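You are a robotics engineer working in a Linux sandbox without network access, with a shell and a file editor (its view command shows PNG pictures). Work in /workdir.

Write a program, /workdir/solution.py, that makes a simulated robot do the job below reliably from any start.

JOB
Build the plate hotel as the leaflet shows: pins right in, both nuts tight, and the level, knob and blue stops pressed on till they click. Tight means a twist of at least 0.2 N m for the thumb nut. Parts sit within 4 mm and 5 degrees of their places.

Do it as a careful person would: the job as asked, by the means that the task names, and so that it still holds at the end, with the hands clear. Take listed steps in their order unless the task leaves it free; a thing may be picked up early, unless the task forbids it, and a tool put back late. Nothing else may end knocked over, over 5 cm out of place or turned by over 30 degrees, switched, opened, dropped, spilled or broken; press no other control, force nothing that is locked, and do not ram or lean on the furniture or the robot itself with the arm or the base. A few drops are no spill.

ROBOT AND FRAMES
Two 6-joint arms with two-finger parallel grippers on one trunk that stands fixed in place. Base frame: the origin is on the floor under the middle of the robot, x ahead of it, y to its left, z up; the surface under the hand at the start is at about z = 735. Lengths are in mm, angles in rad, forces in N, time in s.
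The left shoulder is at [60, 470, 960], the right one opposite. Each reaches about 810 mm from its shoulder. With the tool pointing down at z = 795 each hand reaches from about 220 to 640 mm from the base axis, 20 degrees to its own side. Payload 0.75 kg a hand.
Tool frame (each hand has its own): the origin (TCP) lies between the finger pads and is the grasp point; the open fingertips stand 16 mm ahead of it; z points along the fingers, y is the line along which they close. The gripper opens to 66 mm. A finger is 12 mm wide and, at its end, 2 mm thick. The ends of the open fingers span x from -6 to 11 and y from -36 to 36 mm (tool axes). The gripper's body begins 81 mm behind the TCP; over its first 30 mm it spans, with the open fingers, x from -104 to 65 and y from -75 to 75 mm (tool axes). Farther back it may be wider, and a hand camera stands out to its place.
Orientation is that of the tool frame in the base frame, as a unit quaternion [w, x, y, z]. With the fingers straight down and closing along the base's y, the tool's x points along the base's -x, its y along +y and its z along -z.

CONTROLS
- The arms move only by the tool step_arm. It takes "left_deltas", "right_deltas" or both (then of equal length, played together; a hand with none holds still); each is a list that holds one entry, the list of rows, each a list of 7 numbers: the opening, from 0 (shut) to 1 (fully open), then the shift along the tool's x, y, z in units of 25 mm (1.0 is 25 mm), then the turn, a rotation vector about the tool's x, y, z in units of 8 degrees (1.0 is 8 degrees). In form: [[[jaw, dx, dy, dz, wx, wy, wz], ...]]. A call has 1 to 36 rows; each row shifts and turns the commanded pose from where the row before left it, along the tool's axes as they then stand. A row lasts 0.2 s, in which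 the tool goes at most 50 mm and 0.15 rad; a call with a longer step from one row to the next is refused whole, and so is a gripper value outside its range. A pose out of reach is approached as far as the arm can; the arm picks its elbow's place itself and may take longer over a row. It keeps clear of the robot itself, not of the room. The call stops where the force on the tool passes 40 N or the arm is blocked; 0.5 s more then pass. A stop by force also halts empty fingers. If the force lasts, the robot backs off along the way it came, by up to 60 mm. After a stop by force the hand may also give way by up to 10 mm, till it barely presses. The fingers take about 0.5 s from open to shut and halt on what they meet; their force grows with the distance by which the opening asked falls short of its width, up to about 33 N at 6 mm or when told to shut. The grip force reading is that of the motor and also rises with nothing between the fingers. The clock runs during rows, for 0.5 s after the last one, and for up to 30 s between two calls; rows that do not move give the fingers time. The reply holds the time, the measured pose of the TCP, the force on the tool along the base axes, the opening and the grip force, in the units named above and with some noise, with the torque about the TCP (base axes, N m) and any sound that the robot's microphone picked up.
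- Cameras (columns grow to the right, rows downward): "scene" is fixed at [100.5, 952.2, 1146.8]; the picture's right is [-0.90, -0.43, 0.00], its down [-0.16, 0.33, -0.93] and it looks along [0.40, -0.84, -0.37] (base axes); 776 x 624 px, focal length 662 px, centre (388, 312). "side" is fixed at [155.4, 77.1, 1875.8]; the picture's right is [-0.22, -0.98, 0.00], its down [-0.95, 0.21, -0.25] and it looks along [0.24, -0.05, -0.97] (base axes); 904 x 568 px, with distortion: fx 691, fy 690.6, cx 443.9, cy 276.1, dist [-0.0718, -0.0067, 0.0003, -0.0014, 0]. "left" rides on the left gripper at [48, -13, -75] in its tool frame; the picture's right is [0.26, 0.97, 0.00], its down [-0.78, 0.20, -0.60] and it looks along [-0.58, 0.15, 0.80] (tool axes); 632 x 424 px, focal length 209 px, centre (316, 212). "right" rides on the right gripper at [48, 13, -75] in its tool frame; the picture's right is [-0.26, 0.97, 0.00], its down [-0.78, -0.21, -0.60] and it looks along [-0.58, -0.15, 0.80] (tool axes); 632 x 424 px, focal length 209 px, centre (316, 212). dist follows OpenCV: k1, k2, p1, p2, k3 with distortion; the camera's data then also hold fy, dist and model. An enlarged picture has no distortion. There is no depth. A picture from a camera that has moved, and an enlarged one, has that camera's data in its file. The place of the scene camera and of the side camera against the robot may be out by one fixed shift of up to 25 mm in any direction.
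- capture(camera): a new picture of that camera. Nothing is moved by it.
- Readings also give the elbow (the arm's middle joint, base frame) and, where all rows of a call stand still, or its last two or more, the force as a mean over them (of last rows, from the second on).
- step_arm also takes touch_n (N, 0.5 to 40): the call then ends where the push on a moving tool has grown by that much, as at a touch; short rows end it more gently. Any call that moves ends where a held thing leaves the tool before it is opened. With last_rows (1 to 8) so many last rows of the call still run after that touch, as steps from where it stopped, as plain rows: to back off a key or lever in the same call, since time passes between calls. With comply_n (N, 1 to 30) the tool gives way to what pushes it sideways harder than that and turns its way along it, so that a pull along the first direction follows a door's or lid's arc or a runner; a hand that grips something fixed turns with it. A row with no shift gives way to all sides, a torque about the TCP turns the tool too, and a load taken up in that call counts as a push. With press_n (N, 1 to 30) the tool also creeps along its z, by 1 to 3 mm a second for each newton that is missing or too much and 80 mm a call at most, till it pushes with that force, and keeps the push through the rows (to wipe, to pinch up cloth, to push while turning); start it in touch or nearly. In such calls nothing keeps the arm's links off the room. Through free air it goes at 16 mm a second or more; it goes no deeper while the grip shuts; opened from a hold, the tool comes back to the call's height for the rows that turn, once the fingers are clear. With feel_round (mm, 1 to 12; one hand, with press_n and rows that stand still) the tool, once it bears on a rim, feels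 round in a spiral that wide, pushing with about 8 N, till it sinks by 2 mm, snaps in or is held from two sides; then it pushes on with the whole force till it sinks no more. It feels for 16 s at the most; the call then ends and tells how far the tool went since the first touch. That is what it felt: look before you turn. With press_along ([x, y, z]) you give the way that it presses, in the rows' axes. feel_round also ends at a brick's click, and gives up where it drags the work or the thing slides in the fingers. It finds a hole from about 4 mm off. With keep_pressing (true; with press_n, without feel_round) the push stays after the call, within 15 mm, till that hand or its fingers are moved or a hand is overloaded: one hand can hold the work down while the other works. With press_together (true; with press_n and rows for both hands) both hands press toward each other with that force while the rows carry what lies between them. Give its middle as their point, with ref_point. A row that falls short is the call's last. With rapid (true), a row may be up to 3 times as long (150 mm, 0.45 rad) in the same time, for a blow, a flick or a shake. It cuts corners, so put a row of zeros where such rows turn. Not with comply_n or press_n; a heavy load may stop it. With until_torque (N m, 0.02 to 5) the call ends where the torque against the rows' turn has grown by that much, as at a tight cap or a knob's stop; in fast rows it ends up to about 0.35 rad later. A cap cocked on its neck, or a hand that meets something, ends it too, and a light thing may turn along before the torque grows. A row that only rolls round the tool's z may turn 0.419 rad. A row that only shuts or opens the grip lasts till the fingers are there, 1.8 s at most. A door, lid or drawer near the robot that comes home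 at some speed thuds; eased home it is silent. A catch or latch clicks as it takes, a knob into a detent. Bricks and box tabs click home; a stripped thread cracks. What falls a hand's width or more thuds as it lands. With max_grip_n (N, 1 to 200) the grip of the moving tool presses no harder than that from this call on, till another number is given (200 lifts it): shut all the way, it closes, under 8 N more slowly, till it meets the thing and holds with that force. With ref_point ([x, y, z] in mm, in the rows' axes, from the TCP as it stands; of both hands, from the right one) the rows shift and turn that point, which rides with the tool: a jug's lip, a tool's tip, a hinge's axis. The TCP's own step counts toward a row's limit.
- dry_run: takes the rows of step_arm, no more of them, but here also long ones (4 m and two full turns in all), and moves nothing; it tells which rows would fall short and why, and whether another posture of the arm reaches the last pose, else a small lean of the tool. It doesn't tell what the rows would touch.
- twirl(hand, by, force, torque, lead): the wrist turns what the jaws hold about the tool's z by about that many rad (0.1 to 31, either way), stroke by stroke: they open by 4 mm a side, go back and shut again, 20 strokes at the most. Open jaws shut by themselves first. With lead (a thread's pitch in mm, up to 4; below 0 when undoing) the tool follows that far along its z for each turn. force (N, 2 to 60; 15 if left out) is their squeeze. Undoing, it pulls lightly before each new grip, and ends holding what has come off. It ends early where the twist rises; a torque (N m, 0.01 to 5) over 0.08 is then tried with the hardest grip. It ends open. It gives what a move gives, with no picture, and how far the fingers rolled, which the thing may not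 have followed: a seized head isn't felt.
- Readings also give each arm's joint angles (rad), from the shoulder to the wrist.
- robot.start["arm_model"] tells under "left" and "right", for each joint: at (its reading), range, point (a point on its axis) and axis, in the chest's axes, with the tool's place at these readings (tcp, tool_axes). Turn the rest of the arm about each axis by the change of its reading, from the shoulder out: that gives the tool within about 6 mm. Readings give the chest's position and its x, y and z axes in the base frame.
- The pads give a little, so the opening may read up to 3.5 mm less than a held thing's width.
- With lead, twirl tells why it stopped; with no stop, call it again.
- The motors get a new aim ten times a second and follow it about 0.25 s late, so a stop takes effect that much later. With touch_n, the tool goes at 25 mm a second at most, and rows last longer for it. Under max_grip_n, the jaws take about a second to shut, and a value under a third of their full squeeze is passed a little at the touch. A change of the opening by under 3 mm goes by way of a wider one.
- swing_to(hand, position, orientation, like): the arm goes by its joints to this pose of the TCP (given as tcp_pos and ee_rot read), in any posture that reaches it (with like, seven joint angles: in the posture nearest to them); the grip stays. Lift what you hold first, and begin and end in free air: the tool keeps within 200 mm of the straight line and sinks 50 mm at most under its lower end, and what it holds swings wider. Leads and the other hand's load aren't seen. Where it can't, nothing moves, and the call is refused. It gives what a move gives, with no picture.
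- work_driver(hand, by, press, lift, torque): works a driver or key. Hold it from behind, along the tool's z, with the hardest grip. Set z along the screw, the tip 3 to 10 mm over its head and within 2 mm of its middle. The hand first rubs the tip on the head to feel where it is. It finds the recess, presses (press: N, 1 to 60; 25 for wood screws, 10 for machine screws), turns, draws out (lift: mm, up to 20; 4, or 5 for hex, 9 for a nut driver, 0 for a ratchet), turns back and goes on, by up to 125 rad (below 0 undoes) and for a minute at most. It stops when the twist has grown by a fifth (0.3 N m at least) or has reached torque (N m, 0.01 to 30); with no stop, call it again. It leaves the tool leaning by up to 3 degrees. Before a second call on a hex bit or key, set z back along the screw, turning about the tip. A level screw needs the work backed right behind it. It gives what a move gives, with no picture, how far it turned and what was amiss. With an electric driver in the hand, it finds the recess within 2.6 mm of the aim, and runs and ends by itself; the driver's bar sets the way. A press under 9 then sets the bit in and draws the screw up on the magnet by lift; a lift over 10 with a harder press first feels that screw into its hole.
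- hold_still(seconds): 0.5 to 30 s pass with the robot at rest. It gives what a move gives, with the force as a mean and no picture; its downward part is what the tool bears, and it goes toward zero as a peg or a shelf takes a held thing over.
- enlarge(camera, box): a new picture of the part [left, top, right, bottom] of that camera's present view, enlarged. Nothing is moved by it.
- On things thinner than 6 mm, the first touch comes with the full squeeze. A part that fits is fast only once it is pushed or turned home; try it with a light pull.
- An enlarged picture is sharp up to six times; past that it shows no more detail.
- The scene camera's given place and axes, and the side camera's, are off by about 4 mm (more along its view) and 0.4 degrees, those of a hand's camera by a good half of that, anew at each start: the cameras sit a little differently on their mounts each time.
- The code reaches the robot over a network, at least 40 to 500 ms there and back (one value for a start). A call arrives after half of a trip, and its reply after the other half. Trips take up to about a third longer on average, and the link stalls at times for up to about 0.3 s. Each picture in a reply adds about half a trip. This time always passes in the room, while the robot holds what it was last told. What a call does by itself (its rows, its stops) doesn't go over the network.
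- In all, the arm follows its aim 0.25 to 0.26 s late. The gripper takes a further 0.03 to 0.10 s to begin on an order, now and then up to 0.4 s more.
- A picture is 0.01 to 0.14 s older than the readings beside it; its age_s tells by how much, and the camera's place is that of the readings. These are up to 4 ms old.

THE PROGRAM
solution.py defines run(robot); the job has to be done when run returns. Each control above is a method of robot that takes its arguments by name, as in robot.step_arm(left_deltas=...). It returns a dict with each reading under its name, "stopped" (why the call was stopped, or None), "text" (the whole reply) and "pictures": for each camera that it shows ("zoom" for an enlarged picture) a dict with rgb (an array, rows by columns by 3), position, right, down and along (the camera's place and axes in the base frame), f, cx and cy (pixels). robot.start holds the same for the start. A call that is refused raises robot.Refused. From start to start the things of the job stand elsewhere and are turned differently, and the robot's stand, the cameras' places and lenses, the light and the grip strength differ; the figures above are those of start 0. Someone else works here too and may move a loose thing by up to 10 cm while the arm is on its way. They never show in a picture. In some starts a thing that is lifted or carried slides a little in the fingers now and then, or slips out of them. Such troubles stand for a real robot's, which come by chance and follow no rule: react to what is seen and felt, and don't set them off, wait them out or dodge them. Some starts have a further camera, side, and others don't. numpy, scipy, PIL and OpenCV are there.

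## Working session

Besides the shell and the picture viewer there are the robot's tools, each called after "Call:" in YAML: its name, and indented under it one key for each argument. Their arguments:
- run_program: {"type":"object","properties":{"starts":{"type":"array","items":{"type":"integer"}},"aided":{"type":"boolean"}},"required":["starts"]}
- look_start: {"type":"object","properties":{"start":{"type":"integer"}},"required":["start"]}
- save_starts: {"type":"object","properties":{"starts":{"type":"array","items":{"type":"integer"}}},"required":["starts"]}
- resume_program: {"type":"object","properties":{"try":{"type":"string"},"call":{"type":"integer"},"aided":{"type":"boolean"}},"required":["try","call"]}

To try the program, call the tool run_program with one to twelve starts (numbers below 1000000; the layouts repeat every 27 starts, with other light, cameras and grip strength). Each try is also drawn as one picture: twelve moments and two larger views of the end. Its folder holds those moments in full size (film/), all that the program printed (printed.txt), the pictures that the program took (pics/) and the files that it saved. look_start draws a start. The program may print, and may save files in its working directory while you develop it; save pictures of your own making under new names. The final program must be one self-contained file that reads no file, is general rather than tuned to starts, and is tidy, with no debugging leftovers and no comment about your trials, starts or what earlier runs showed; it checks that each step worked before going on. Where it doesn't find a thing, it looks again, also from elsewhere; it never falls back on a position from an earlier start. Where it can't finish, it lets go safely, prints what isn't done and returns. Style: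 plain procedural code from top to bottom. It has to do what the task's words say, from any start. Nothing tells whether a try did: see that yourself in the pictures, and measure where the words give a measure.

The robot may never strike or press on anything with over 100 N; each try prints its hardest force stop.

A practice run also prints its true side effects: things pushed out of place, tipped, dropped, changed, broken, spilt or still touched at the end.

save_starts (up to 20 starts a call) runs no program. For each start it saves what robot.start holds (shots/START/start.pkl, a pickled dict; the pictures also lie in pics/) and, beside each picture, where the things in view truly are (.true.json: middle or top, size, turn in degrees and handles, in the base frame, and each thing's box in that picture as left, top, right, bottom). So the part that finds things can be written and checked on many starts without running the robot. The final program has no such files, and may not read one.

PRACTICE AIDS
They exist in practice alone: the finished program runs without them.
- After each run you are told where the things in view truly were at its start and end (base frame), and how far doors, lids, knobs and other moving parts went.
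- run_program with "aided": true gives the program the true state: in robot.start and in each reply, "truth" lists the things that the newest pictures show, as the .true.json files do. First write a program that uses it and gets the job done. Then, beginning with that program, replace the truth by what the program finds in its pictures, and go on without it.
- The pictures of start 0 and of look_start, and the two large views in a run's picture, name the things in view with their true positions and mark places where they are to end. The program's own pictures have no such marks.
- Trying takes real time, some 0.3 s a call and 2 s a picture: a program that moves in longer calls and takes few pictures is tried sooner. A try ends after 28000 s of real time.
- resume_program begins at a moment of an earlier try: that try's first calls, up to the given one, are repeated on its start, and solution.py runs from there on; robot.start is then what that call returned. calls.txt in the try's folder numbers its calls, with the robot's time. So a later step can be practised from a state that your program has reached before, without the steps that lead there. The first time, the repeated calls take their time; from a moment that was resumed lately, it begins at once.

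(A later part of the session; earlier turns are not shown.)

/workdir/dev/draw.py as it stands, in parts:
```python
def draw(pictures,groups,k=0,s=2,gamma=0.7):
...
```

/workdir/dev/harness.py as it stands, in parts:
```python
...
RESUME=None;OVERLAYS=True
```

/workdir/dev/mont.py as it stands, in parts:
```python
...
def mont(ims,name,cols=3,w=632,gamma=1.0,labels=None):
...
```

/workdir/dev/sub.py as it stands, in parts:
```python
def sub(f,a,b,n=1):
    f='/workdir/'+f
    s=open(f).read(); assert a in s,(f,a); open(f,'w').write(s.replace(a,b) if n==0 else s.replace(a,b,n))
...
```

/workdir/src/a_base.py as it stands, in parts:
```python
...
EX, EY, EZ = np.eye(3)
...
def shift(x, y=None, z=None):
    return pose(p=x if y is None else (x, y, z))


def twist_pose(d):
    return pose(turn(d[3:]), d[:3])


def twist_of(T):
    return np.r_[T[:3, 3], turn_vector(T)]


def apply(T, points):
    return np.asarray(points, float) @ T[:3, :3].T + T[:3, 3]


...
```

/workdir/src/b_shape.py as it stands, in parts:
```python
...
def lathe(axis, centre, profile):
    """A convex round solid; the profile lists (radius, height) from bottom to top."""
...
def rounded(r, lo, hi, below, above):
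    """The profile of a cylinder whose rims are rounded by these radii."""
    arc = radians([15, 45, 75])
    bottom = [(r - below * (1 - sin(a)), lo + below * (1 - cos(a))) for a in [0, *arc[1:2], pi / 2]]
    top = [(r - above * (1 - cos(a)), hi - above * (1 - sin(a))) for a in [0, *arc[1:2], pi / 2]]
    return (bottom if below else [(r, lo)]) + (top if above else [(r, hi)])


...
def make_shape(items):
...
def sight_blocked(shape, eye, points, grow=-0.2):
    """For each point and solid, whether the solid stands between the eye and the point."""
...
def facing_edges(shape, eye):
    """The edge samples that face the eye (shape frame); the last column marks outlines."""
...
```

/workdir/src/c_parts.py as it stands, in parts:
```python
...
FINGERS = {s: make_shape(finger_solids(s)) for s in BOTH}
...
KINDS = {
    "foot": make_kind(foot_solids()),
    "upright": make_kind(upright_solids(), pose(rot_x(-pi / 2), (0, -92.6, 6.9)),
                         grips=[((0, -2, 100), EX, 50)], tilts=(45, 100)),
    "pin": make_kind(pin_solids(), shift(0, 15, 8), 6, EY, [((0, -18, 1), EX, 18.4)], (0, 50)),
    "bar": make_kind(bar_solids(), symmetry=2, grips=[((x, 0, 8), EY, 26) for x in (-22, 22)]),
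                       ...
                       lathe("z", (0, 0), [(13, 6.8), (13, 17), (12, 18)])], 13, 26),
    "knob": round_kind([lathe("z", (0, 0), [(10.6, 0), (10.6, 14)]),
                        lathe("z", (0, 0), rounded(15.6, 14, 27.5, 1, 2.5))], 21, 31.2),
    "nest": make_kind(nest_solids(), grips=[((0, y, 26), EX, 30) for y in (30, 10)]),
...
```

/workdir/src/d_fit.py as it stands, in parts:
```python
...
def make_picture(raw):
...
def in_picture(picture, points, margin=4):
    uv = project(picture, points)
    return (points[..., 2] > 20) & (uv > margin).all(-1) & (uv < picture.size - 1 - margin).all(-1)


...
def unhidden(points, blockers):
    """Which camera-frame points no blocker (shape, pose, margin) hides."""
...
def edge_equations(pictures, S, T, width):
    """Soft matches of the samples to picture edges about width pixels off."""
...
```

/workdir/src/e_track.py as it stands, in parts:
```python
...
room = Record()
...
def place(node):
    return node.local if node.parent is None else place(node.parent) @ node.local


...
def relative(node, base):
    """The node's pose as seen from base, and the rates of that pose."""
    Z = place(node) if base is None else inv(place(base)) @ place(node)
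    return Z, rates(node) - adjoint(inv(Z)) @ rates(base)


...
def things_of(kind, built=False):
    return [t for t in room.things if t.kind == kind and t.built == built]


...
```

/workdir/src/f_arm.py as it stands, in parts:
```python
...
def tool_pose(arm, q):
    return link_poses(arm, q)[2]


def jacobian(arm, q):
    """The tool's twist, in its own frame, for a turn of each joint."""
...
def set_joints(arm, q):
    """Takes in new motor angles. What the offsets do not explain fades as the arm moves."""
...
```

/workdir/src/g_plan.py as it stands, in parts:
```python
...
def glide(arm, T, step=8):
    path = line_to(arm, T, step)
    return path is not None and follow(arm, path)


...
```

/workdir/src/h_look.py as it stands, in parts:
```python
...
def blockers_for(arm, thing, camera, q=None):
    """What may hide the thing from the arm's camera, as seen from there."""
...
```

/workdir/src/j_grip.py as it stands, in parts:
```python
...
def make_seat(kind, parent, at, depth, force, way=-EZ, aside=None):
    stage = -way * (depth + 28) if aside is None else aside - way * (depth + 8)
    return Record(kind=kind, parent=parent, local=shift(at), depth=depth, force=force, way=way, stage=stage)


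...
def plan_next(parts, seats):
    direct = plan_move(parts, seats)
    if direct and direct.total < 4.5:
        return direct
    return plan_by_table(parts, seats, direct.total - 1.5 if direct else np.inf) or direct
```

```bash
cd /workdir; cat src/l_nut.py src/z_run.py dev/harness.py dev/mk.sh dev/lg.sh dev/ov.py dev/load.py dev/t_plan.py
```

```text
# ---------------------------------------------------------------- screwing a nut down
# The hand cannot reach the studs from straight above. It leans, and swings round the stud in strokes.

NUT_DOWN, NUT_WIDTH, PITCH, TIGHT = 195.2, 26, 1.0, 0.27


def stroke_for(arm, stud, grip, obstacles):
    """The longest run of clockwise turns of this grip about the stud that the arm can swing through."""
    best, run, last = [], [], None
    for angle in -np.arange(80) * radians(7.5):
        q = joints_for(arm, stud @ pose(rot_z(angle)) @ grip)
        if q is not None:
            bodies = arm_bodies(arm, q, NUT_WIDTH + SPARE)
            if awkwardness(q) > 0.9 or gap(bodies[2:4], obstacles, 12) < 12 or gap(bodies[:2], obstacles, 1) < 1:
                q = None
        if q is None or (run and np.abs(q - last).max() > 0.3):
            run = []
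        if q is not None:
            run, last = run + [angle], q
        best = max(best, run[:20], key=len)
    return best


def plan_stroke(nut):
    """The arm, the grip and the turns that give the longest stroke."""
    stud = place(nut.parent) @ shift(0, 0, NUT_DOWN)
    obstacles = gather([(shape_of(t), place(t)) for t in room.things if t is not nut])
    return max((Record(arm=arm, grip=grip, turns=stroke_for(arm, stud, grip, obstacles))
                for arm in room.arms for grip, _ in grips_of("nut") if lean_of(grip) < radians(48)),
               key=lambda stroke: len(stroke.turns) - lean_of(stroke.grip))


def swing(stroke, nut, turns, lower=0):
    """The joint angles for these turns of the grip about the stud; the last step is slowed."""
    stud = place(nut.parent) @ shift(0, 0, nut.local[2, 3] - lower)
    turns = [*turns[:-1], *np.interp([0.55, 0.85, 1], [0, 1], turns[-2:])]
    path = [joints_for(stroke.arm, stud @ pose(rot_z(angle)) @ stroke.grip) for angle in turns]
    return [q for q in path if q is not None] or [stroke.arm.q]


def height_of_nut(arm, nut):
    """Looks at the nut. Returns how far it stands above the tie bar, or None if it is not on the stud."""
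    pictures = look_over(arm, [centre_of(nut)], 35)
    loosen(nut, np.diag([0, 0, 0.4, 0, 0, 0]))
    seen = [follow_up(arm, pictures, thing) for thing in (things_of("bar", True)[0], nut.parent, nut)]
    return nut.local[2, 3] - NUT_DOWN if seen[2] else None


def screw_down(nut):
    """Turns the nut till it sits on the bar and twice in a row resists with the tight torque."""
    stroke = plan_stroke(nut)
    arm, turns, stalls, height = stroke.arm, stroke.turns, 0, None
    park(other_arm(arm))
    arm.jaw = NUT_WIDTH + SPARE
    if len(turns) < 5 or not (travel(arm, swing(stroke, nut, turns[1::-1], -22)[-1])):
        return False
    height_of_nut(arm, nut)
    glide(arm, true_pose(arm, swing(stroke, nut, turns[1::-1])[-1]))
    for count in range(int(16 * pi / PITCH / (turns[0] - turns[-1])) + 15):
        if count % 5 == 0 or stalls or height is None:
            height = height_of_nut(arm, nut)
        steer(arm, true_pose(arm, swing(stroke, nut, turns[1::-1])[-1]), PAD, 2.5, 2)
        set_jaw(arm, 0)
        before, gripped = place(arm.tool), holds(arm, NUT_WIDTH)
        steps = np.arange(turns[0], turns[-1], -0.04)[1:25] if stalls else turns[1:]
        free = not gripped or bear_on(arm, swing(stroke, nut, steps, 1.5), until_torque=TIGHT)
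        turned = norm(turn_vector(inv(before) @ place(arm.tool)))
        nut.local[2, 3] = max(NUT_DOWN, nut.local[2, 3] - PITCH * turned / (2 * pi))
        stalls = 0 if free else stalls + 1
        set_jaw(arm, NUT_WIDTH + SPARE)
        if not gripped or (stalls > 1 and height is not None and height < 1.8) or stalls > 5:
            break
        back = [angle for angle in turns[::-1] if turns[0] - angle < turned - 0.05]
        follow(arm, swing(stroke, nut, [turns[0] - turned] + back + turns[:1] * (not back)))
    glide(arm, shift(0, 0, 40) @ place(arm.tool))
    return gripped and 1 < stalls <= 5
# ---------------------------------------------------------------- the job

def set_up(robot):
    vars(room).update(robot=robot, cov=np.zeros((0, 0)), nodes=[], things=[], missing=[], clicks=0, log=[], verbose=0)
    stand = add_thing("stand", None, np.eye(4), [0.1, 0.1, 12, 0.002, 0.002, 0.001])
    room.arms = [add_arm(name, stand, robot.start) for name in ("left", "right")]
    for arm in room.arms:
        calibrate_camera(arm, make_picture(robot.start["pictures"][arm.name]))
    for kind, count in KIT.items():
        for _ in range(count):
            lose(add_thing(kind, None, np.eye(4)))


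def is_filled(seat):
    return any(t.parent is seat.parent and norm(t.local[:3, 3] - seat.local[:3, 3]) < 10
               for t in things_of(seat.kind, True))


def fill(seats):
    """Fits a part into each of the seats. Returns whether that worked."""
    for _ in range(5 * len(seats)):
        empty = [seat for seat in seats if not is_filled(seat)]
        for nut in things_of("nut", True):
            nut.tight = nut.tight or screw_down(nut)
        if not empty and all(nut.tight for nut in things_of("nut", True)):
            return True
        if not empty:
            continue
        kind = empty[0].kind
        look_for([kind])
        plan = things_of(kind) and plan_next(things_of(kind), empty)
        room.log.append(kind)
        if not plan:
            return False
        if take(plan) and not fit(plan):
            return False
    return False


def steps():
    """The leaflet's steps: for each a name and the seats to fill."""
    foot = things_of("foot")[0]
    yield "uprights", [make_seat("upright", foot, (x, 75.8, 14), 40, 8) for x in (-60, 60)]
    yield "pins", [make_seat("pin", foot, (x, 61.8, 34), 29, 8, EY) for x in (-60, 60)]
    yield "tie bar", [make_seat("bar", foot, (0, 75.8, 199.2), 23, 5)]
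    uprights = things_of("upright", True)
    yield "thumb nuts", [make_seat("nut", upright, (0, 0, NUT_DOWN + 6.8), 6, 3) for upright in uprights]
    yield "knob", [make_seat("knob", things_of("bar", True)[0], (0, 0, 10), 12, 20)]
    for name, height in ("lower", 49.9), ("upper", 120.2):
        yield name + " nests", [make_seat("nest", u, (0, -93.1, height), 21.8, 4, aside=-25 * EY) for u in uprights]
        yield name + " stops", [make_seat("stop", nest, (0, -74.6, 29.8), 10, 20) for nest in things_of("nest", True)]
    yield "post", [make_seat("post", foot, (138, -59.8, 14), 16, 10)]
    yield "level", [make_seat("level", foot, (-135.3, -59.8, 14), 6, 20)]


def build():
    for name, seats in steps():
        if not fill(seats):
            print("Not done:", name, "and the steps after it.")
            return


def run(robot):
    set_up(robot)
    survey()
    build()
# ================= development harness
import pickle as _pk, time as _time, os as _os, re as _re, sys as _sys
np.set_printoptions(precision=2,suppress=True,linewidth=250)
class _Bot:
    def __init__(s,r,n=0): s.r=r;s.n=n;s.start=r.start;s.Refused=r.Refused;s.t=0;s.last=None
    def __getattr__(s,k):
        f=getattr(s.r,k)
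        def g(**kw):
            o=f(**kw);s.n+=1;s.t=o.get('clock',s.t)
            if k not in('capture','enlarge'):
                s.last=o
                extra=[l for l in o['text'].split('\n') if l.strip() and not _re.match(r'(clock|left_|right_|chest|(left|right) joints allow)',l)]
                if o.get('stopped') or extra: LOG('   reply',k,o.get('stopped'),extra)
            return o
        return g
_logf=None;_depth=[0];_ims=[]
def LOG(*a):
    global _logf
    if _logf is None: _logf=open('log.txt','a')
    print(f'[{room.robot.n} {room.robot.t:.0f}]',' '*_depth[0],*a,file=_logf,flush=True)
def CK(tag=''):
    d={k:v for k,v in vars(room).items() if k!='robot'}
    _pk.dump(d,open(f'ck_{room.robot.n}.pkl','wb'));LOG('CHECKPOINT',room.robot.n,tag)
def _wrap(name,pre=None,post=None):
    f=globals().get(name)
    if f is None: return
    def g(*a,**k):
        c=pre(*a,**k) if pre else None
        _depth[0]+=1
        try: r=f(*a,**k)
        finally: _depth[0]-=1
        if post: post(r,c,*a,**k)
        return r
    globals()[name]=g
def _draw(arm,p,things):
    im=(255*(p.rgb/255.)**0.75).astype(np.uint8).copy();c=place(arm.camera)
    for t in things:
        T=inv(c)@place(t);S=edges_in_view([p],[(shape_of(t),np.eye(4))],T,blockers_for(arm,t,c),7)
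        if len(S):
            w=edge_equations([p],S,T,1)[2]
            for u,ww in zip(project(p,apply(T,S[:,:3])),w): cv2.circle(im,(int(u[0]*8),int(u[1]*8)),7,(0,255,0) if ww>0.4 else (255,0,0),-1,cv2.LINE_AA,3)
    return im
_seen={}
def _post_fu(r,c,arm,pictures,thing,*a,**k):
    Z=inv(c)@relative(thing,arm.camera)[0];m=middle_of(shape_of(thing))
    f=_lastfits[-3:]
    LOG('see',thing.kind,r,'moved',(place(thing)[:3,:3]@(apply(Z,m)-m)).round(1),round(np.degrees(norm(turn_vector(Z))),1),'n',f[0].count,' '.join(f'{x.match:.2f}/{x.score:.0f}/{x.surprise:.0f}' for x in f));_lastfits.clear()
    n=room.robot.n
    if _seen.get('n')!=n: _seen.update(n=n,things=[])
    _seen['things'].append(thing)
    if OVERLAYS:
        _os.makedirs('ov',exist_ok=True)
        cv2.imwrite(f'ov/{n:04d}.jpg',np.hstack([_draw(arm,p,_seen['things']) for p in pictures])[...,::-1],[1,88])
_lastfits=[]
def _showplan(plan):
    f=lambda o:f"lean {np.degrees(lean_of(o.poses[0])):.0f} az {np.degrees(np.arctan2(o.poses[0][1,2],o.poses[0][0,2])):.0f} cam {'low' if o.poses[0][2,0]<0 else 'top'} c {o.cost:.1f}+{o.total-o.cost:.1f}"
    return f"{plan.part.kind}@{centre_of(plan.part)[:2].round()} {plan.arm.name} -> {seat_pose(plan.seat)[:3,3].round()} | pick {f(plan.pick)} | put {f(plan.put)} | total {plan.total:.1f}"
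_cur={}
def _off():
    p=_cur.get('plan')
    return (f'off {offset_of(p).round(1)} rot {np.degrees(turn_vector(inv(seat_pose(p.seat)@p.put.symmetry)@place(p.part)@p.pick.symmetry)).round(1)} w {p.arm.width:.1f} F {np.array(room.robot.last[p.arm.name+"_force"]).round()} Mz {room.robot.last[p.arm.name+"_moment"][2]}' if p and p.part.parent is p.arm.tool and norm(offset_of(p))<100 else '')
def _post_follow(r,c,arm,path):
    a,b=true_pose(arm,path[-1]),place(arm.tool)
    LOG('follow',arm.name[0],'' if r else 'STOPPED',len(path),'miss',(b[:3,3]-a[:3,3]).round(1),_off())
    _pk.dump((arm.name,c,path,arm.q,arm.strain,room.robot.last[arm.name+'_force'],room.robot.last[arm.name+'_moment'],room.robot.t,[t.kind for t in load_of(arm)]),open('moves.pkl','ab'))
def instrument():
    _wrap('fit_thing',None,lambda r,c,*a,**k:_lastfits.append(r))
    _wrap('follow_up',lambda arm,p,t,*a,**k:relative(t,arm.camera)[0],_post_fu)
    _wrap('plan_next',lambda *a:(CK(a[0][0].kind),_time.process_time())[1],lambda r,c,*a:(LOG('PLAN',r and _showplan(r),f'{_time.process_time()-c:.1f}s'),_cur.update(plan=r)))
    _wrap('plan_stroke',lambda n:CK('screw'),lambda r,c,n:LOG('STROKE',r.arm.name,len(r.turns),np.degrees(lean_of(r.grip))))
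    _wrap('follow',lambda arm,p:(arm.q,arm.aim-arm.q),_post_follow)
    for n in ('bear_on','press','relax','set_jaw'): _wrap(n,None,lambda r,c,arm,*a,n=n,**k:_sys._getframe(2).f_code.co_name in('follow','relax') or LOG(n,r,f'w {arm.width:.1f}',_off()))
    for n in ('take','fit','enter','push_home','look_for','survey','screw_down','height_of_nut','recover'): _wrap(n,None,lambda r,c,*a,n=n,**k:LOG(n.upper(),r))
    for n in ('travel','glide'): _wrap(n,None,lambda r,c,*a,n=n,**k:r or LOG(n,'FAILED'))
    _wrap('study',None,lambda r,c,*a:LOG('study missing',[t.kind for t in room.missing]))
_s0=steps;UPTO=99
def steps():
    for k,s in enumerate(_s0()):
        if k>=UPTO: return
        yield s
_run0=run
def run(robot):
    import traceback
    instrument();bot=_Bot(robot)
    try:
        if RESUME:
            vars(room).update(_pk.load(open(RESUME,'rb')));bot.n=int(_re.findall(r'ck_(\d+)',RESUME)[0]);room.robot=bot
            for a in room.arms:
                if not hasattr(a,'goal'):
                    sg,bd=sag_and_band(a.q);a.strain=np.clip((a.lead-np.array([0, -15.5, -7, 0, 0, 0]) / 1e3)/a.band,-1,1);a.goal=a.q;a.aim=a.q+sg+bd*a.strain
            for t in room.things: t.tight=getattr(t,'tight',False)
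            EXPERIMENT()
        else:
            room.robot=bot;_run0(bot)
    except SystemExit: pass
    except Exception: print(traceback.format_exc()[-900:])
    CK('end');print('calls',bot.n,'t',round(bot.t),'built',sum(t.built for t in room.things))
EXPERIMENT=lambda:build()
RESUME=None;OVERLAYS=True
#!/bin/bash
# usage: dev/mk.sh [checkpoint.pkl] [extra python text]
cd /workdir
echo "RESUME=$( [ -n "$1" ] && echo "'/workdir/runs/$1'" || echo None )" > /tmp/cfg.py
echo "$2" >> /tmp/cfg.py
python dev/build.py dev/harness.py /tmp/cfg.py
#!/bin/bash
cut -c1-210 /workdir/runs/$1*/log.txt | grep -v "follow . *[0-9]* miss \[[^]]*\] *$" | grep -v -e LOOK_FOR -e set_jaw -e "study missing"
import sys,cv2,glob,numpy as np
sys.path.insert(0,'/workdir/dev')
from mont import mont
d=sys.argv[1];ims=[];lab=[]
for a in sys.argv[2:]:
    n=int(a.rstrip('zw'));im=cv2.imread(f'/workdir/runs/{d}/ov/{n:04d}.jpg')[...,::-1]
    T=[im[:,k:k+632] for k in range(0,im.shape[1],632)]
    if a.endswith('z'): T=T[-1:]
    if a.endswith('w'): T=T[:1]
    ims+=T;lab+=[n]*len(T)
mont(ims,'/workdir/v/a.png',cols=2 if len(ims)<=4 else 3,w=632 if len(ims)<=4 else 500,labels=lab)
import sys,glob,pickle,time,json,os
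sys.path.insert(0,'/workdir/dev')
for _f in sorted(glob.glob('/workdir/src/*.py')): exec(compile(open(_f).read(),_f,'exec'))
exec(open('/workdir/dev/draw.py').read())
from mont import mont
np.set_printoptions(precision=2,suppress=True,linewidth=200)
exec(open('dev/t_find.py').read().split("if __name__")[0])
def world(s,foot=None):
    st=pickle.load(open(f'shots/{s}/start.pkl','rb'));set_up(Record(start=st))
    for a in room.arms: set_joints(a,np.array([-0.25, -0.6, 1.9, 0, 1.3, 0]))
    for t in truths(s):
        k=names[t['name']];c=t['centre'];R=rot_z(radians(t['yaw']))
        if k=='foot' and foot: c=foot;R=rot_z(-pi/2)
        m=[u for u in room.missing if u.kind==k]
        if not m: continue
        T=pose(R,(c[0],c[1],TABLE))@KINDS[k].rest;m[0].local=T
        m[0].local=shift(*(np.array(c)-centre_of(m[0]))[:2],0)@T
        room.missing.remove(m[0]);room.things.append(m[0])
    for k,p in(('knob',(530,440)),('level',(610,390)),('leaflet',(680,270)),('stop',(660,-230)),('stop',(640,-340))):
        m=[u for u in room.missing if u.kind==k]
        if m: m[0].local=pose(rot_z(-pi/2),(*p,TABLE))@KINDS[k].rest;room.missing.remove(m[0]);room.things.append(m[0])
def show(plan):
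    a=plan.arm;f=lambda o:f"lean {np.degrees(lean_of(o.poses[0])):.0f} az {np.degrees(np.arctan2(o.poses[0][1,2],o.poses[0][0,2])):.0f} cam {'low' if o.poses[0][2,0]<0 else 'top'} c {o.cost:.1f}+{o.total-o.cost:.1f}"
    return f"{plan.part.kind} {a.name} | pick {f(plan.pick)} | put {f(plan.put)} | total {plan.total:.1f}"
def sim(s,verbose,foot=None):
    world(s,foot);F=things_of('foot')[0];F.built=True;log=[]
    def do(seats):
        out=[];seats=list(seats)
        while seats:
            k=seats[0].kind;parts=things_of(k)
            if not parts: log.append(k+':none');return out
            t=time.time();plan=plan_next(parts,seats)
            if plan and plan.seat.parent is None:
                log.append(f'{k}:via({time.time()-t:.0f}s)');room.log.append(1);plan.part.local=plan.seat.local
                if verbose: print('via',plan.seat.local[:2,3].round(),show(plan),round(time.time()-t,1),'s')
                continue
            if plan is None: part,seat=parts[0],seats[0];log.append(f'{k}:FAIL@{centre_of(part)[:2].round()},{np.degrees(yaw_of(place(part))):.0f}')
            else:
                part,seat=plan.part,plan.seat
                if plan.total>4: log.append(f'{k}:{plan.total:.1f}')
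                if verbose: print(show(plan),round(time.time()-t,1),'s')
            part.parent,part.local,part.built=seat.parent,seat.local,True
            seats=[x for x in seats if x is not seat];out.append(part)
        return out
    ups=do([make_seat('upright',F,(x,75.8,14),40,10) for x in(-60,60)])
    do([make_seat('pin',F,(x,61.8,34),29,10,EY) for x in(-60,60)])
    bar=do([make_seat('bar',F,(0,75.8,199.2),23,5)])
    do([make_seat('nut',u,(0,0,195.2),13,5) for u in ups])
    do([make_seat('knob',bar[0],(0,0,10),12,20)])
    for p in(71.7,142):
        ns=do([make_seat('nest',u,(0,-93.1,p-21.8),21.8,5,aside=-25*EY) for u in ups])
        do([make_seat('stop',n,(0,-74.6,29.8),10,20) for n in ns])
    post=do([make_seat('post',F,(138,-59.8,14),16,10)])
    do([make_seat('level',F,(-135.3,-59.8,14),6,20)])
    for h in things_of('holder with target'): h.kind='holder';add_thing('target',h,shift(0,0,6))
    if post: do([make_seat('target',post[0],(0,0,44),14,5)])
    print(s,place(F)[:2,3].round(),round(np.degrees(yaw_of(place(F)))),log,flush=True)
if __name__=='__main__':
    for s in sys.argv[2:]: sim(s,int(sys.argv[1]))
```

```bash
cd /workdir; python dev/ov.py 022_start3 527; tail -30 runs/022_start3/log.txt | cut -c1-220; ls runs/022_start3 | head -30; ls runs/022_start3/pics | tail -5; cat dev/build.py dev/sub.py dev/mont.py
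```

```text
[621 1002]    follow l  16 miss [-0.9  1.1 -0.4] 
[623 1002]   see knob False moved [-0.  0. -0.] 0.0 n 96 0.50/34/4 0.48/34/3 0.51/37/1
[623 1002]  TAKE False
[624 1006]    follow l  12 miss [2.  0.7 0. ] 
[625 1009]    follow r  11 miss [ 2.1 -3.1  1.9] 
[627 1009]   study missing ['knob']
[628 1012]    follow r  9 miss [-0.   0.4  1.5] 
[630 1012]   study missing ['knob']
[631 1014]    follow r  7 miss [-0.4 -0.7 -1. ] 
[633 1014]   study missing ['knob']
[634 1019]    follow r  13 miss [ 1.6 -0.7  1.5] 
[636 1019]   study missing ['knob']
[637 1022]    follow r  12 miss [ 0.4 -2.2  2.9] 
[639 1022]   study missing ['knob']
[640 1025]    follow r  8 miss [-1.9  1.1 -0.7] 
[642 1025]   study missing ['knob']
[643 1029]    follow r  13 miss [ 0.6  2.3 -3.3] 
[644 1033]    follow l  16 miss [0.5 2.9 2.6] 
[646 1033]   study missing ['knob']
[647 1036]    follow l  9 miss [0.9 0.6 1.1] 
[649 1036]   study missing ['knob']
[650 1039]    follow l  7 miss [-0.2 -2.9 -1.9] 
[652 1039]   study missing []
[652 1039]  LOOK_FOR True
[652 1039]  CHECKPOINT 652 knob
[652 1039]  PLAN knob@[540. 436.] left -> [543. -37. 944.] | pick lean 45 az -105 cam low c 0.4+0.0 | put lean 45 az -48 cam low c 0.3+0.0 | total 0.8 0.1s
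[653 1044]    follow l  16 miss [-0.5  1.5 -0.2] 
[655 1044]   see knob False moved [0. 0. 0.] 0.0 n 98 0.47/32/5 0.39/31/3 0.41/31/1
[655 1044]  TAKE False
[655 1044]  CHECKPOINT 655 end
calls.txt
ck_334.pkl
ck_355.pkl
ck_388.pkl
ck_524.pkl
ck_556.pkl
ck_588.pkl
ck_620.pkl
ck_652.pkl
ck_655.pkl
film
film.png
log.txt
moves.pkl
ov
pics
printed.txt
solution.py
714_zoom.png
716_left.json
716_left.png
717_zoom.json
717_zoom.png
import sys,glob
def source(): return '\n\n\n'.join(open(f).read().strip('\n') for f in sorted(glob.glob('/workdir/src/*.py')))+'\n'
if __name__=='__main__':
    s=source()
    for f in sys.argv[1:]: s+='\n\n'+open(f).read()
    open('/workdir/solution.py','w').write(s);compile(s,'solution.py','exec');print(len(s.split('\n')),'lines')
def sub(f,a,b,n=1):
    f='/workdir/'+f
    s=open(f).read(); assert a in s,(f,a); open(f,'w').write(s.replace(a,b) if n==0 else s.replace(a,b,n))
def redef(f,name,new):
    import re
    f='/workdir/'+f
    s=open(f).read(); m=re.search(r'^def '+name+r'\(.*?(?=^\n\n(?:\S)|\Z)',s,re.S|re.M); assert m,(f,name)
    open(f,'w').write(s[:m.start()]+(new.strip('\n')+'\n' if new else '')+s[m.end()+(0 if new else 2):])
import numpy as np,cv2
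def mont(ims,name,cols=3,w=632,gamma=1.0,labels=None):
    T=[]
    for k,im in enumerate(ims):
        if gamma!=1: im=(255*(im/255.)**gamma).astype(np.uint8)
        h=int(im.shape[0]*w/im.shape[1]);im=cv2.resize(np.ascontiguousarray(im),(w,h),interpolation=cv2.INTER_AREA)
        if labels: cv2.putText(im,str(labels[k]),(4,16),0,0.5,(255,255,0),1)
        T.append(im)
    h=max(t.shape[0] for t in T);W=np.zeros((h*((len(T)+cols-1)//cols),w*cols,3),np.uint8)
    for k,t in enumerate(T): W[(k//cols)*h:(k//cols)*h+t.shape[0],(k%cols)*w:(k%cols+1)*w]=t
    cv2.imwrite(name,W[...,::-1])
```

View /workdir/v/a.png

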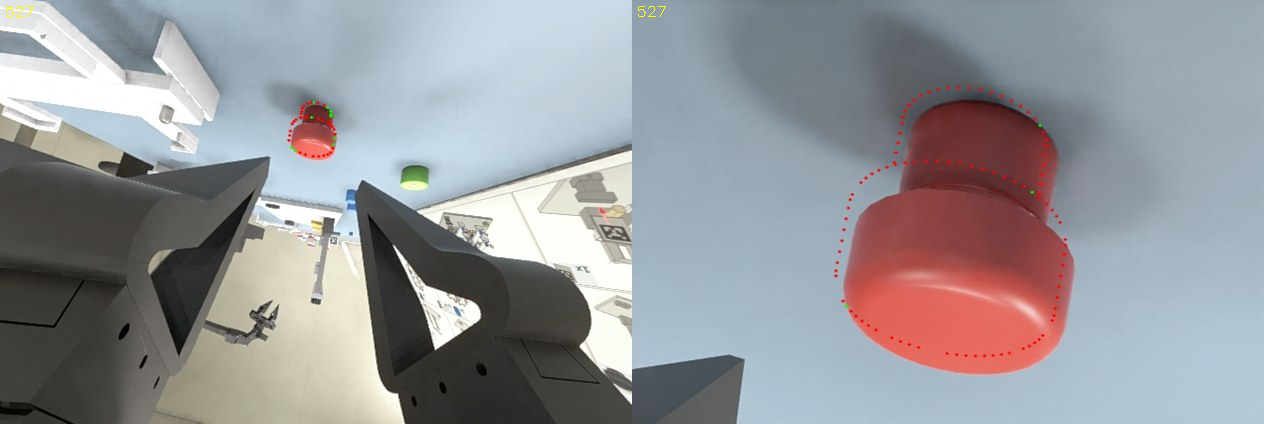

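View /workdir/start0/pics/000_side.png

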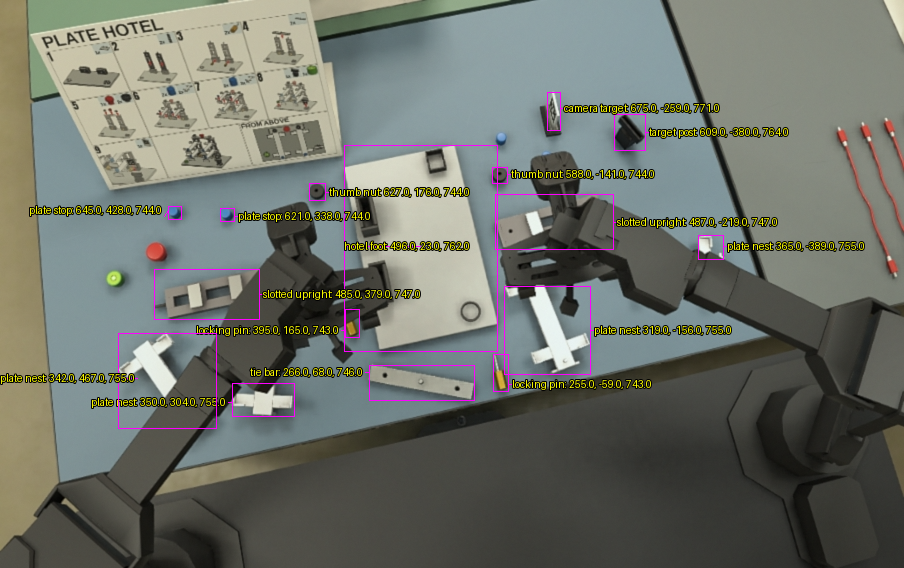

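```bash
cd /workdir; cat dev/dims.py | head -60; ls runs/022_start3/pics | sed -n '1,5p'; grep -n "enlarge" runs/022_start3/calls.txt | sed -n '1,3p'; sed -n '524,529p' runs/022_start3/calls.txt | cut -c1-150; cat runs/022_start3/pics/717_zoom.json
```

```text
__name__='x'
exec(open('dev/geo1.py').read())
import copy
np.set_printoptions(precision=2,suppress=True,linewidth=200)
OBS=[o[:3] for f in('dev/obs_static.pkl','dev/obs_hand.pkl') for o in pickle.load(open(f,'rb'))]
def vis(shape,p,T):
    eye=inv(T)[:3,3];S=facing_edges(shape,eye);X=apply(T,S[:,:3])
    own=sight_blocked(shape,eye,S[:,:3])
    keep=in_picture(p,X)&~(own&(S[:,12:13]!=np.arange(own.shape[1]))).any(1)
    return S,keep
def refine(n,fixed=(),iters=(3,2,2,1.5,1.5,1,1),obs=None,sd=1.5):
    m=globals()['m_'+n];D=dict(globals()['D_'+n]);D0=dict(D);keys=[k for k in D if k not in fixed]
    O=[[make_picture(r),T,T] for nn,r,T in (obs or OBS) if nn==n]
    for w0 in iters:
        s0=make_shape(m(Record(**D)));sk=[]
        for k in keys:
            s=make_shape(m(Record(**{**D,k:D[k]+1e-4})))
            if len(s.all_samples)!=len(s0.all_samples): s=make_shape(m(Record(**{**D,k:D[k]-1e-4})));s.sg=-1
            else: s.sg=1
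            s.samples=s.all_samples[s0.kept];sk.append(s)
        H=np.eye(len(keys))/sd**2;g=-np.array([D[k]-D0[k] for k in keys])/sd**2;back=[]
        for o in O:
            p,T,T0=o;width=w0*max(1,p.f/norm(T[:3,3])/4)
            S,keep=vis(s0,p,T);eye=inv(T)[:3,3]
            dP=np.zeros((len(S),3,len(keys)))
            for j,s in enumerate(sk):
                S2=facing_edges(s,eye)
                if len(S2)==len(S): dP[:,:,j]=(S2[:,:3]-S[:,:3])/1e-4*s.sg
            S=S[keep];dP=dP[keep]
            R=np.c_[S[:,:6],S[:,13],np.zeros((len(S),2))]
            J,miss,wt,us=edge_equations([p],R,T,width)
            Jd=np.einsum('ni,nik->nk',J[:,:3],dP);w=wt/(1.5*width)**2
            Bp=np.diag(1/np.array([4,4,4,.03,.03,.03])**2)
            A=(J.T*w)@J+Bp;B=(J.T*w)@Jd;b=J.T@(w*miss)-Bp@twist_of(inv(T0)@T)
            H+=(Jd.T*w)@Jd-B.T@inv(A)@B;g+=Jd.T@(w*miss)-B.T@inv(A)@b;back.append((A,B,b,(wt>0.4).mean()))
        x=np.linalg.solve(H,g)
        for k,v in zip(keys,x): D[k]+=v
        for o,(A,B,b,_) in zip(O,back): o[1]=o[1]@twist_pose(np.linalg.solve(A,b-B@x))
    sig=np.sqrt(np.diag(inv(H)))
    print(n,' '.join(f'{k}={D[k]:.1f}({s:.1f})' for k,s in zip(keys,sig)),np.array([b[3] for b in back]))
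    return D,O
def show(n,D,O,name='v/a.png',idx=None,cols=3,w=640):
    s=make_shape(globals()['m_'+n](Record(**D)));ims=[]
    for i,(p,T,_) in enumerate(O):
        if idx is not None and i not in idx: continue
        uv=project(p,apply(T,np.vstack(s.corners)));lo=np.clip(uv.min(0)-15,0,p.size).astype(int);hi=np.clip(uv.max(0)+15,0,p.size).astype(int)
        k=max(1,int(np.ceil(w/(hi-lo).max())));im=draw([p],[([(s,np.eye(4))],T)],s=k)[lo[1]*k:hi[1]*k,lo[0]*k:hi[0]*k]
        sq=np.zeros((max(im.shape[:2]),)*2+(3,),np.uint8);sq[:im.shape[0],:im.shape[1]]=im;ims.append(sq)
    return ims
384_zoom.json
384_zoom.png
386_right.json
386_right.png
387_zoom.json
3:3 5.0 s enlarge
4:4 5.2 s enlarge
6:6 15.2 s enlarge
524 871.5 s step_arm
525 877.0 s step_arm
526 877.1 s capture
527 877.2 s enlarge
528 880.6 s step_arm
529 883.6 s step_arm
{"position": [548.5, 577.2, 837.2], "right": [0.9594, -0.0804, -0.2704], "down": [0.2598, -0.1217, 0.958], "along": [-0.11, -0.9893, -0.0959], "f": 1043.8, "cx": 321.0, "cy": 623.5, "age_s": 0.042}
```

```bash
cd /workdir; cat dev/draw.py; ls runs/022_start3/pics | grep zoom.png | tail -70 | tr '\n' ' '; python - <<'E'
import json,glob
for f in sorted(glob.glob('/workdir/runs/022_start3/pics/*zoom.json'))[-80:]:
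    d=json.load(open(f))
    if d['f']>900: print(f[-13:],d['position'],d['f'])
E
```

```text
def draw(pictures,groups,k=0,s=2,gamma=0.7):
    p=pictures[k]
    im=cv2.resize((255*(p.rgb/255.)**gamma).astype(np.uint8),None,fx=s,fy=s,interpolation=cv2.INTER_CUBIC)
    for g in groups:
        bodies,T=g[:2];bl=g[2] if len(g)>2 else ()
        S=edges_in_view([p],bodies,T,bl)
        if not len(S): continue
        J,miss,w,us=edge_equations([p],S,T,1)
        uv=(project(p,apply(T,S[:,:3]))+0.5)*s-0.5
        for u,ww in zip(uv,w): cv2.circle(im,(int(u[0]*8),int(u[1]*8)),8,(0,255,0) if ww>0.4 else (255,0,0),-1,cv2.LINE_AA,3)
    return im
598_zoom.png 599_zoom.png 601_zoom.png 602_zoom.png 604_zoom.png 605_zoom.png 609_zoom.png 610_zoom.png 612_zoom.png 613_zoom.png 615_zoom.png 616_zoom.png 619_zoom.png 622_zoom.png 623_zoom.png 625_zoom.png 626_zoom.png 628_zoom.png 629_zoom.png 631_zoom.png 632_zoom.png 634_zoom.png 635_zoom.png 637_zoom.png 638_zoom.png 641_zoom.png 642_zoom.png 644_zoom.png 645_zoom.png 647_zoom.png 648_zoom.png 652_zoom.png 655_zoom.png 656_zoom.png 658_zoom.png 659_zoom.png 661_zoom.png 662_zoom.png 664_zoom.png 665_zoom.png 667_zoom.png 668_zoom.png 670_zoom.png 671_zoom.png 674_zoom.png 675_zoom.png 677_zoom.png 678_zoom.png 680_zoom.png 681_zoom.png 684_zoom.png 687_zoom.png 688_zoom.png 691_zoom.png 692_zoom.png 694_zoom.png 695_zoom.png 697_zoom.png 698_zoom.png 700_zoom.png 701_zoom.png 703_zoom.png 704_zoom.png 707_zoom.png 708_zoom.png 710_zoom.png 711_zoom.png 713_zoom.png 714_zoom.png 717_zoom.png 586_zoom.json [548.4, 573.1, 835.0] 1041.3
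619_zoom.json [550.3, 576.6, 838.7] 1043.8
652_zoom.json [547.7, 576.6, 836.5] 1043.8
684_zoom.json [548.5, 577.0, 837.1] 1043.8
717_zoom.json [548.5, 577.2, 837.2] 1043.8
```

```bash
cd /workdir; cat > dev/dims2.py <<'E'
exec(open('dev/load.py').read())
def rawpic(f):
    d=json.load(open(f+'.json'));d['rgb']=cv2.imread(f+'.png')[...,::-1].copy();return d
def loadck(f):
    vars(room).update(pickle.load(open('runs/'+f,'rb')))
def vis(shape,p,T,bl):
    eye=inv(T)[:3,3];S=facing_edges(shape,eye);X=apply(T,S[:,:3])
    own=sight_blocked(shape,eye,S[:,:3])
    keep=in_picture(p,X)&~(own&(S[:,12:13]!=np.arange(own.shape[1]))).any(1)&unhidden(X,bl)
    return S,keep
def refine(m,D,obs,fixed=(),iters=(4,3,2,2,1.5,1.5,1,1,1),sd=1.5,ps=(3,3,3,.02,.02,.02)):
    D=dict(D);D0=dict(D);keys=[k for k in D if k not in fixed]
    O=[[o[0],o[1],o[1],o[2] if len(o)>2 else ()] for o in obs]
    for w0 in iters:
        s0=make_shape(m(Record(**D)));sk=[]
        for k in keys:
            s=make_shape(m(Record(**{**D,k:D[k]+1e-4})))
            if len(s.all_samples)!=len(s0.all_samples): s=make_shape(m(Record(**{**D,k:D[k]-1e-4})));s.sg=-1
            else: s.sg=1
            s.samples=s.all_samples[s0.kept];sk.append(s)
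        H=np.eye(len(keys))/sd**2;g=-np.array([D[k]-D0[k] for k in keys])/sd**2;back=[]
        for o in O:
            p,T,T0,bl=o;width=w0*max(1,p.f/norm(T[:3,3])/4)
            S,keep=vis(s0,p,T,bl);eye=inv(T)[:3,3]
            dP=np.zeros((len(S),3,len(keys)))
            for j,s in enumerate(sk):
                S2=facing_edges(s,eye)
                if len(S2)==len(S): dP[:,:,j]=(S2[:,:3]-S[:,:3])/1e-4*s.sg
            S=S[keep];dP=dP[keep]
            R=np.c_[S[:,:6],S[:,13],np.zeros((len(S),2))]
            J,miss,wt,us=edge_equations([p],R,T,width)
            Jd=np.einsum('ni,nik->nk',J[:,:3],dP);w=wt/(1.5*width)**2
            Bp=np.diag(1/np.array(ps)**2)
            A=(J.T*w)@J+Bp;B=(J.T*w)@Jd;b=J.T@(w*miss)-Bp@twist_of(inv(T0)@T)
            H+=(Jd.T*w)@Jd-B.T@inv(A)@B;g+=Jd.T@(w*miss)-B.T@inv(A)@b;back.append((A,B,b,(wt>0.4).mean()))
        x=np.linalg.solve(H,g)
        for k,v in zip(keys,x): D[k]+=v
        for o,(A,B,b,_) in zip(O,back): o[1]=o[1]@twist_pose(np.linalg.solve(A,b-B@x))
    sig=np.sqrt(np.diag(inv(H)))
    print(' '.join(f'{k}={D[k]:.1f}({s:.1f})' for k,s in zip(keys,sig)),np.array([b[3] for b in back]))
    for o in O: print('  moved',twist_of(inv(o[2])@o[1]))
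    s=make_shape(m(Record(**D)))
    return [draw([o[0]],[([(s,np.eye(4))],o[1],o[3])],s=1) for o in O]
E
cat > /tmp/k.py <<'E'
exec(open('dev/dims2.py').read())
obs=[]
for f,ck in (('586','022_start3/ck_524.pkl'),('619','022_start3/ck_556.pkl'),('717','022_start3/ck_652.pkl')):
    loadck(ck);arm=room.arms[0];p=make_picture(rawpic('runs/022_start3/pics/'+f+'_zoom'))
    # joints from the picture
    for _ in range(8):
        miss = twist_of(inv(tool_pose(arm, arm.q)) @ make_picture(rawpic('runs/022_start3/pics/%d_left'%(int(f)-1))).pose @ inv(arm.mount))
        if _==0:
            k=things_of('knob')[0];plan=plan_next([k],[make_seat("knob", things_of("bar", True)[0], (0, 0, 10), 12, 20)]);arm.q=plan.pick.path[1];continue
        arm.q=arm.q+np.linalg.solve(jacobian(arm,arm.q),miss)
    set_joints(arm,arm.q)
    print(miss,place(k)[:3,3],place(arm.camera)[:3,3])
    obs.append((p,relative(k,arm.camera)[0]))
m=lambda d:[lathe("z",(0,0),[(d.r0,0),(d.r0,d.h0)]),lathe("z",(0,0),rounded(d.r1,d.h0,d.h1,d.b,d.a))]
ims=refine(m,dict(r0=10.6,h0=14,r1=15.6,h1=27.5,b=1,a=2.5),obs,fixed=('r1',),iters=(8,8,6,6,4,3,2,2,1.5,1,1,1))
mont(ims,'v/a.png',cols=2)
E
python /tmp/k.py
```

```text
[ 0.  0.  0.  0. -0. -0.] [540.68 436.38 735.04] [565.48 575.16 828.11]
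[ 0. -0.  0.  0. -0.  0.] [540.5  435.72 735.  ] [566.72 575.43 831.54]
[-0.  0. -0.  0. -0.  0.] [540.01 435.9  735.  ] [564.12 576.48 830.12]
r0=10.7(0.1) h0=16.1(0.4) h1=28.5(0.3) b=0.9(0.6) a=3.5(0.5) [0.97 0.99 0.99]
  moved [ 2.56  3.41  1.09 -0.01 -0.    0.  ]
  moved [ 2.47  0.98  1.42 -0.01 -0.01  0.  ]
  moved [ 2.15  1.19  1.27 -0.01 -0.01  0.  ]
```

View /workdir/v/a.png

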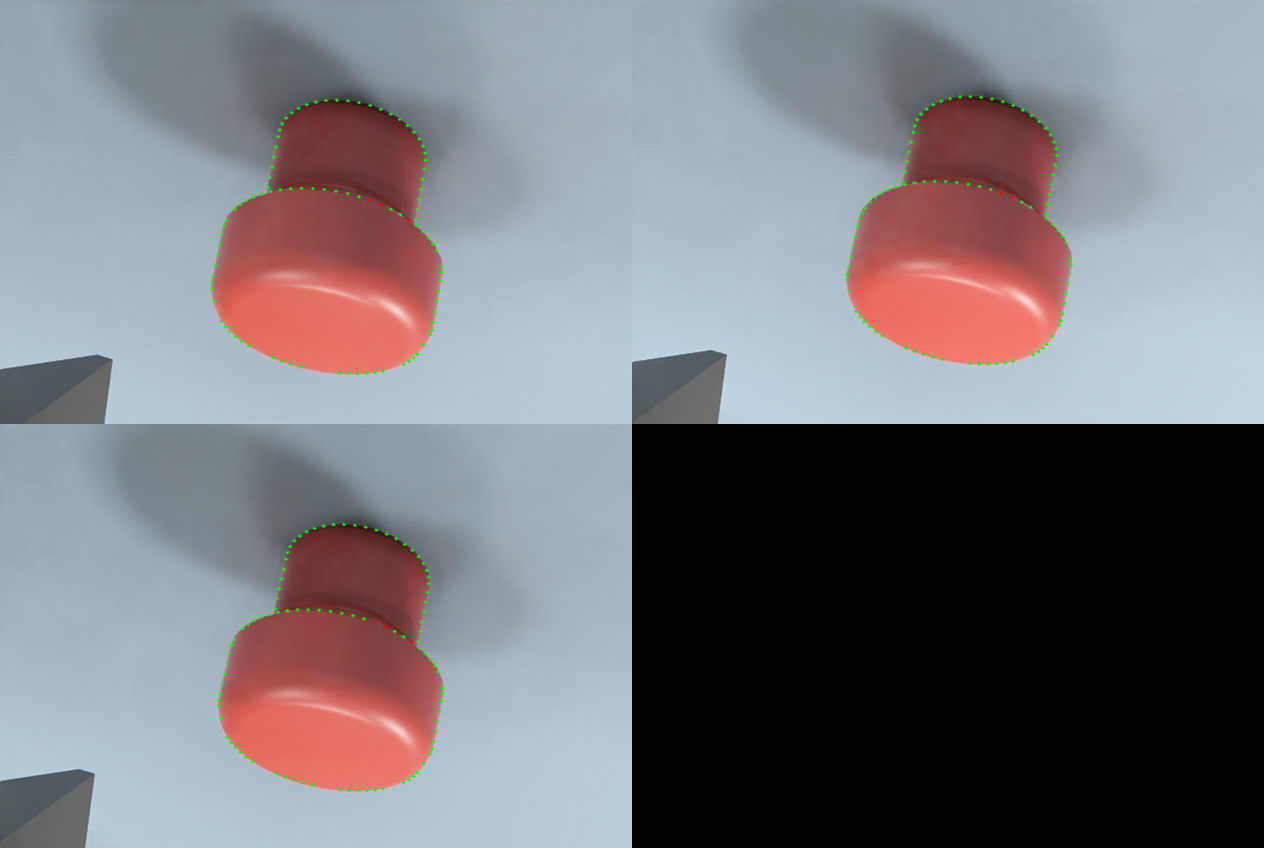

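```bash
cd /workdir; python - <<'E'
exec(open('/workdir/dev/sub.py').read())
sub('src/c_parts.py','''[lathe("z", (0, 0), [(10.6, 0), (10.6, 14)]),
                        lathe("z", (0, 0), rounded(15.6, 14, 27.5, 1, 2.5))], 21, 31.2)''','''[lathe("z", (0, 0), [(10.7, 0), (10.7, 16.1)]),
                        lathe("z", (0, 0), rounded(15.6, 16.1, 28.5, 0.9, 3.5))], 21.5, 31.2)''')
sub('dev/harness.py','''    if OVERLAYS:
''','''    if thing.kind in DUMP:
        _os.makedirs('obs',exist_ok=True);p=pictures[-1]
        _pk.dump((cv2.imencode('.png',p.rgb)[1],p.f,p.centre,relative(thing,arm.camera)[0],[(next((k for k in KINDS if KINDS[k].shape is s),-1 if s is FINGERS[-1] else 1 if s is FINGERS[1] else None),T,m) for s,T,m in blockers_for(arm,thing,place(arm.camera))],r),open(f'obs/{thing.kind}_{n:04d}.pkl','wb'))
    if OVERLAYS:
''')
sub('dev/harness.py','RESUME=None;','DUMP=();RESUME=None;')
open('/workdir/dev/dims2.py','a').write('''
def loadobs(pat):
    out=[]
    for f in sorted(glob.glob('runs/'+pat)):
        png,fl,c,Z,bl,r=pickle.load(open(f,'rb'))
        p=make_picture(dict(rgb=cv2.imdecode(png,1),f=fl,cx=c[0]+.5,cy=c[1]+.5,right=EX,down=EY,along=EZ,position=(0,0,0)))
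        out.append((p,Z,[(KINDS[k].shape if isinstance(k,str) else FINGERS[k],T,m) for k,T,m in bl if k is not None],f))
    return out
''')
sub('src/l_nut.py','glide(arm, shift(0, 0, 40) @ place(arm.tool))','glide(arm, place(arm.tool) @ shift(0, 0, -40))')
E
dev/mk.sh 022_start3/ck_524.pkl "DUMP=('knob','nest','stop','post','level')"
```

```text
1852 lines
```

Call:
resume_program:
  try: "022_start3"
  call: 524

```text
start 3: the program ran to its end; ended at 952 s after 64 calls; force stops 1, the hardest at 40 N; side effects: ph knob is still touched; picture: runs/023_start3/film.png
truly, at the start (base frame, mm): hotel foot middle [455.0, -30.0, 762.0], turned -90.0 degrees; slotted upright middle [485.0, 281.0, 747.0], turned 6.0 degrees; locking pin middle [278.0, 101.0, 743.0], turned -68.0 degrees; plate nest middle [334.0, 262.0, 755.0], turned -82.0 degrees; plate nest middle [365.0, 478.0, 755.0], turned 88.0 degrees; slotted upright middle [478.0, -333.0, 747.0], turned 178.0 degrees; locking pin middle [270.0, -159.0, 743.0], turned -100.0 degrees; plate nest middle [324.0, -268.0, 755.0], turned -100.0 degrees; plate nest middle [344.0, -476.0, 755.0], turned -36.0 degrees; tie bar middle [272.0, -45.0, 746.0], turned -109.0 degrees; target post middle [743.0, -216.0, 764.0], turned -5.0 degrees; camera target middle [568.0, -467.0, 771.0], turned -13.0 degrees; thumb nut middle [621.0, 176.0, 744.0], turned -64.0 degrees; plate stop middle [574.0, 201.0, 744.0], turned -4.0 degrees; plate stop middle [565.0, 267.0, 744.0], turned -21.0 degrees; thumb nut middle [590.0, -247.0, 744.0], turned 53.0 degrees
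truly, at the end (base frame, mm): hotel foot middle [456.0, -23.0, 762.0], turned -90.0 degrees; slotted upright middle [526.0, 37.0, 853.0], turned -90.0 degrees; locking pin middle [513.0, 37.0, 768.0], turned -90.0 degrees; plate nest middle [334.0, 262.0, 755.0], turned -82.0 degrees; plate nest middle [365.0, 478.0, 755.0], turned 88.0 degrees; slotted upright middle [526.0, -83.0, 853.0], turned -90.0 degrees; locking pin middle [514.0, -83.0, 768.0], turned -90.0 degrees; plate nest middle [324.0, -268.0, 755.0], turned -100.0 degrees; plate nest middle [344.0, -476.0, 755.0], turned -36.0 degrees; tie bar middle [532.0, -24.0, 945.0], turned 90.0 degrees; target post middle [743.0, -216.0, 764.0], turned -5.0 degrees; camera target middle [568.0, -467.0, 771.0], turned -13.0 degrees; thumb nut middle [531.0, 37.0, 953.0], turned -130.0 degrees; plate stop middle [574.0, 201.0, 744.0], turned -4.0 degrees; plate stop middle [565.0, 267.0, 744.0], turned -21.0 degrees; thumb nut middle [532.0, -82.0, 953.0], turned 3.0 degrees
Not done: knob and the steps after it.
calls 588 t 952 built 7
```

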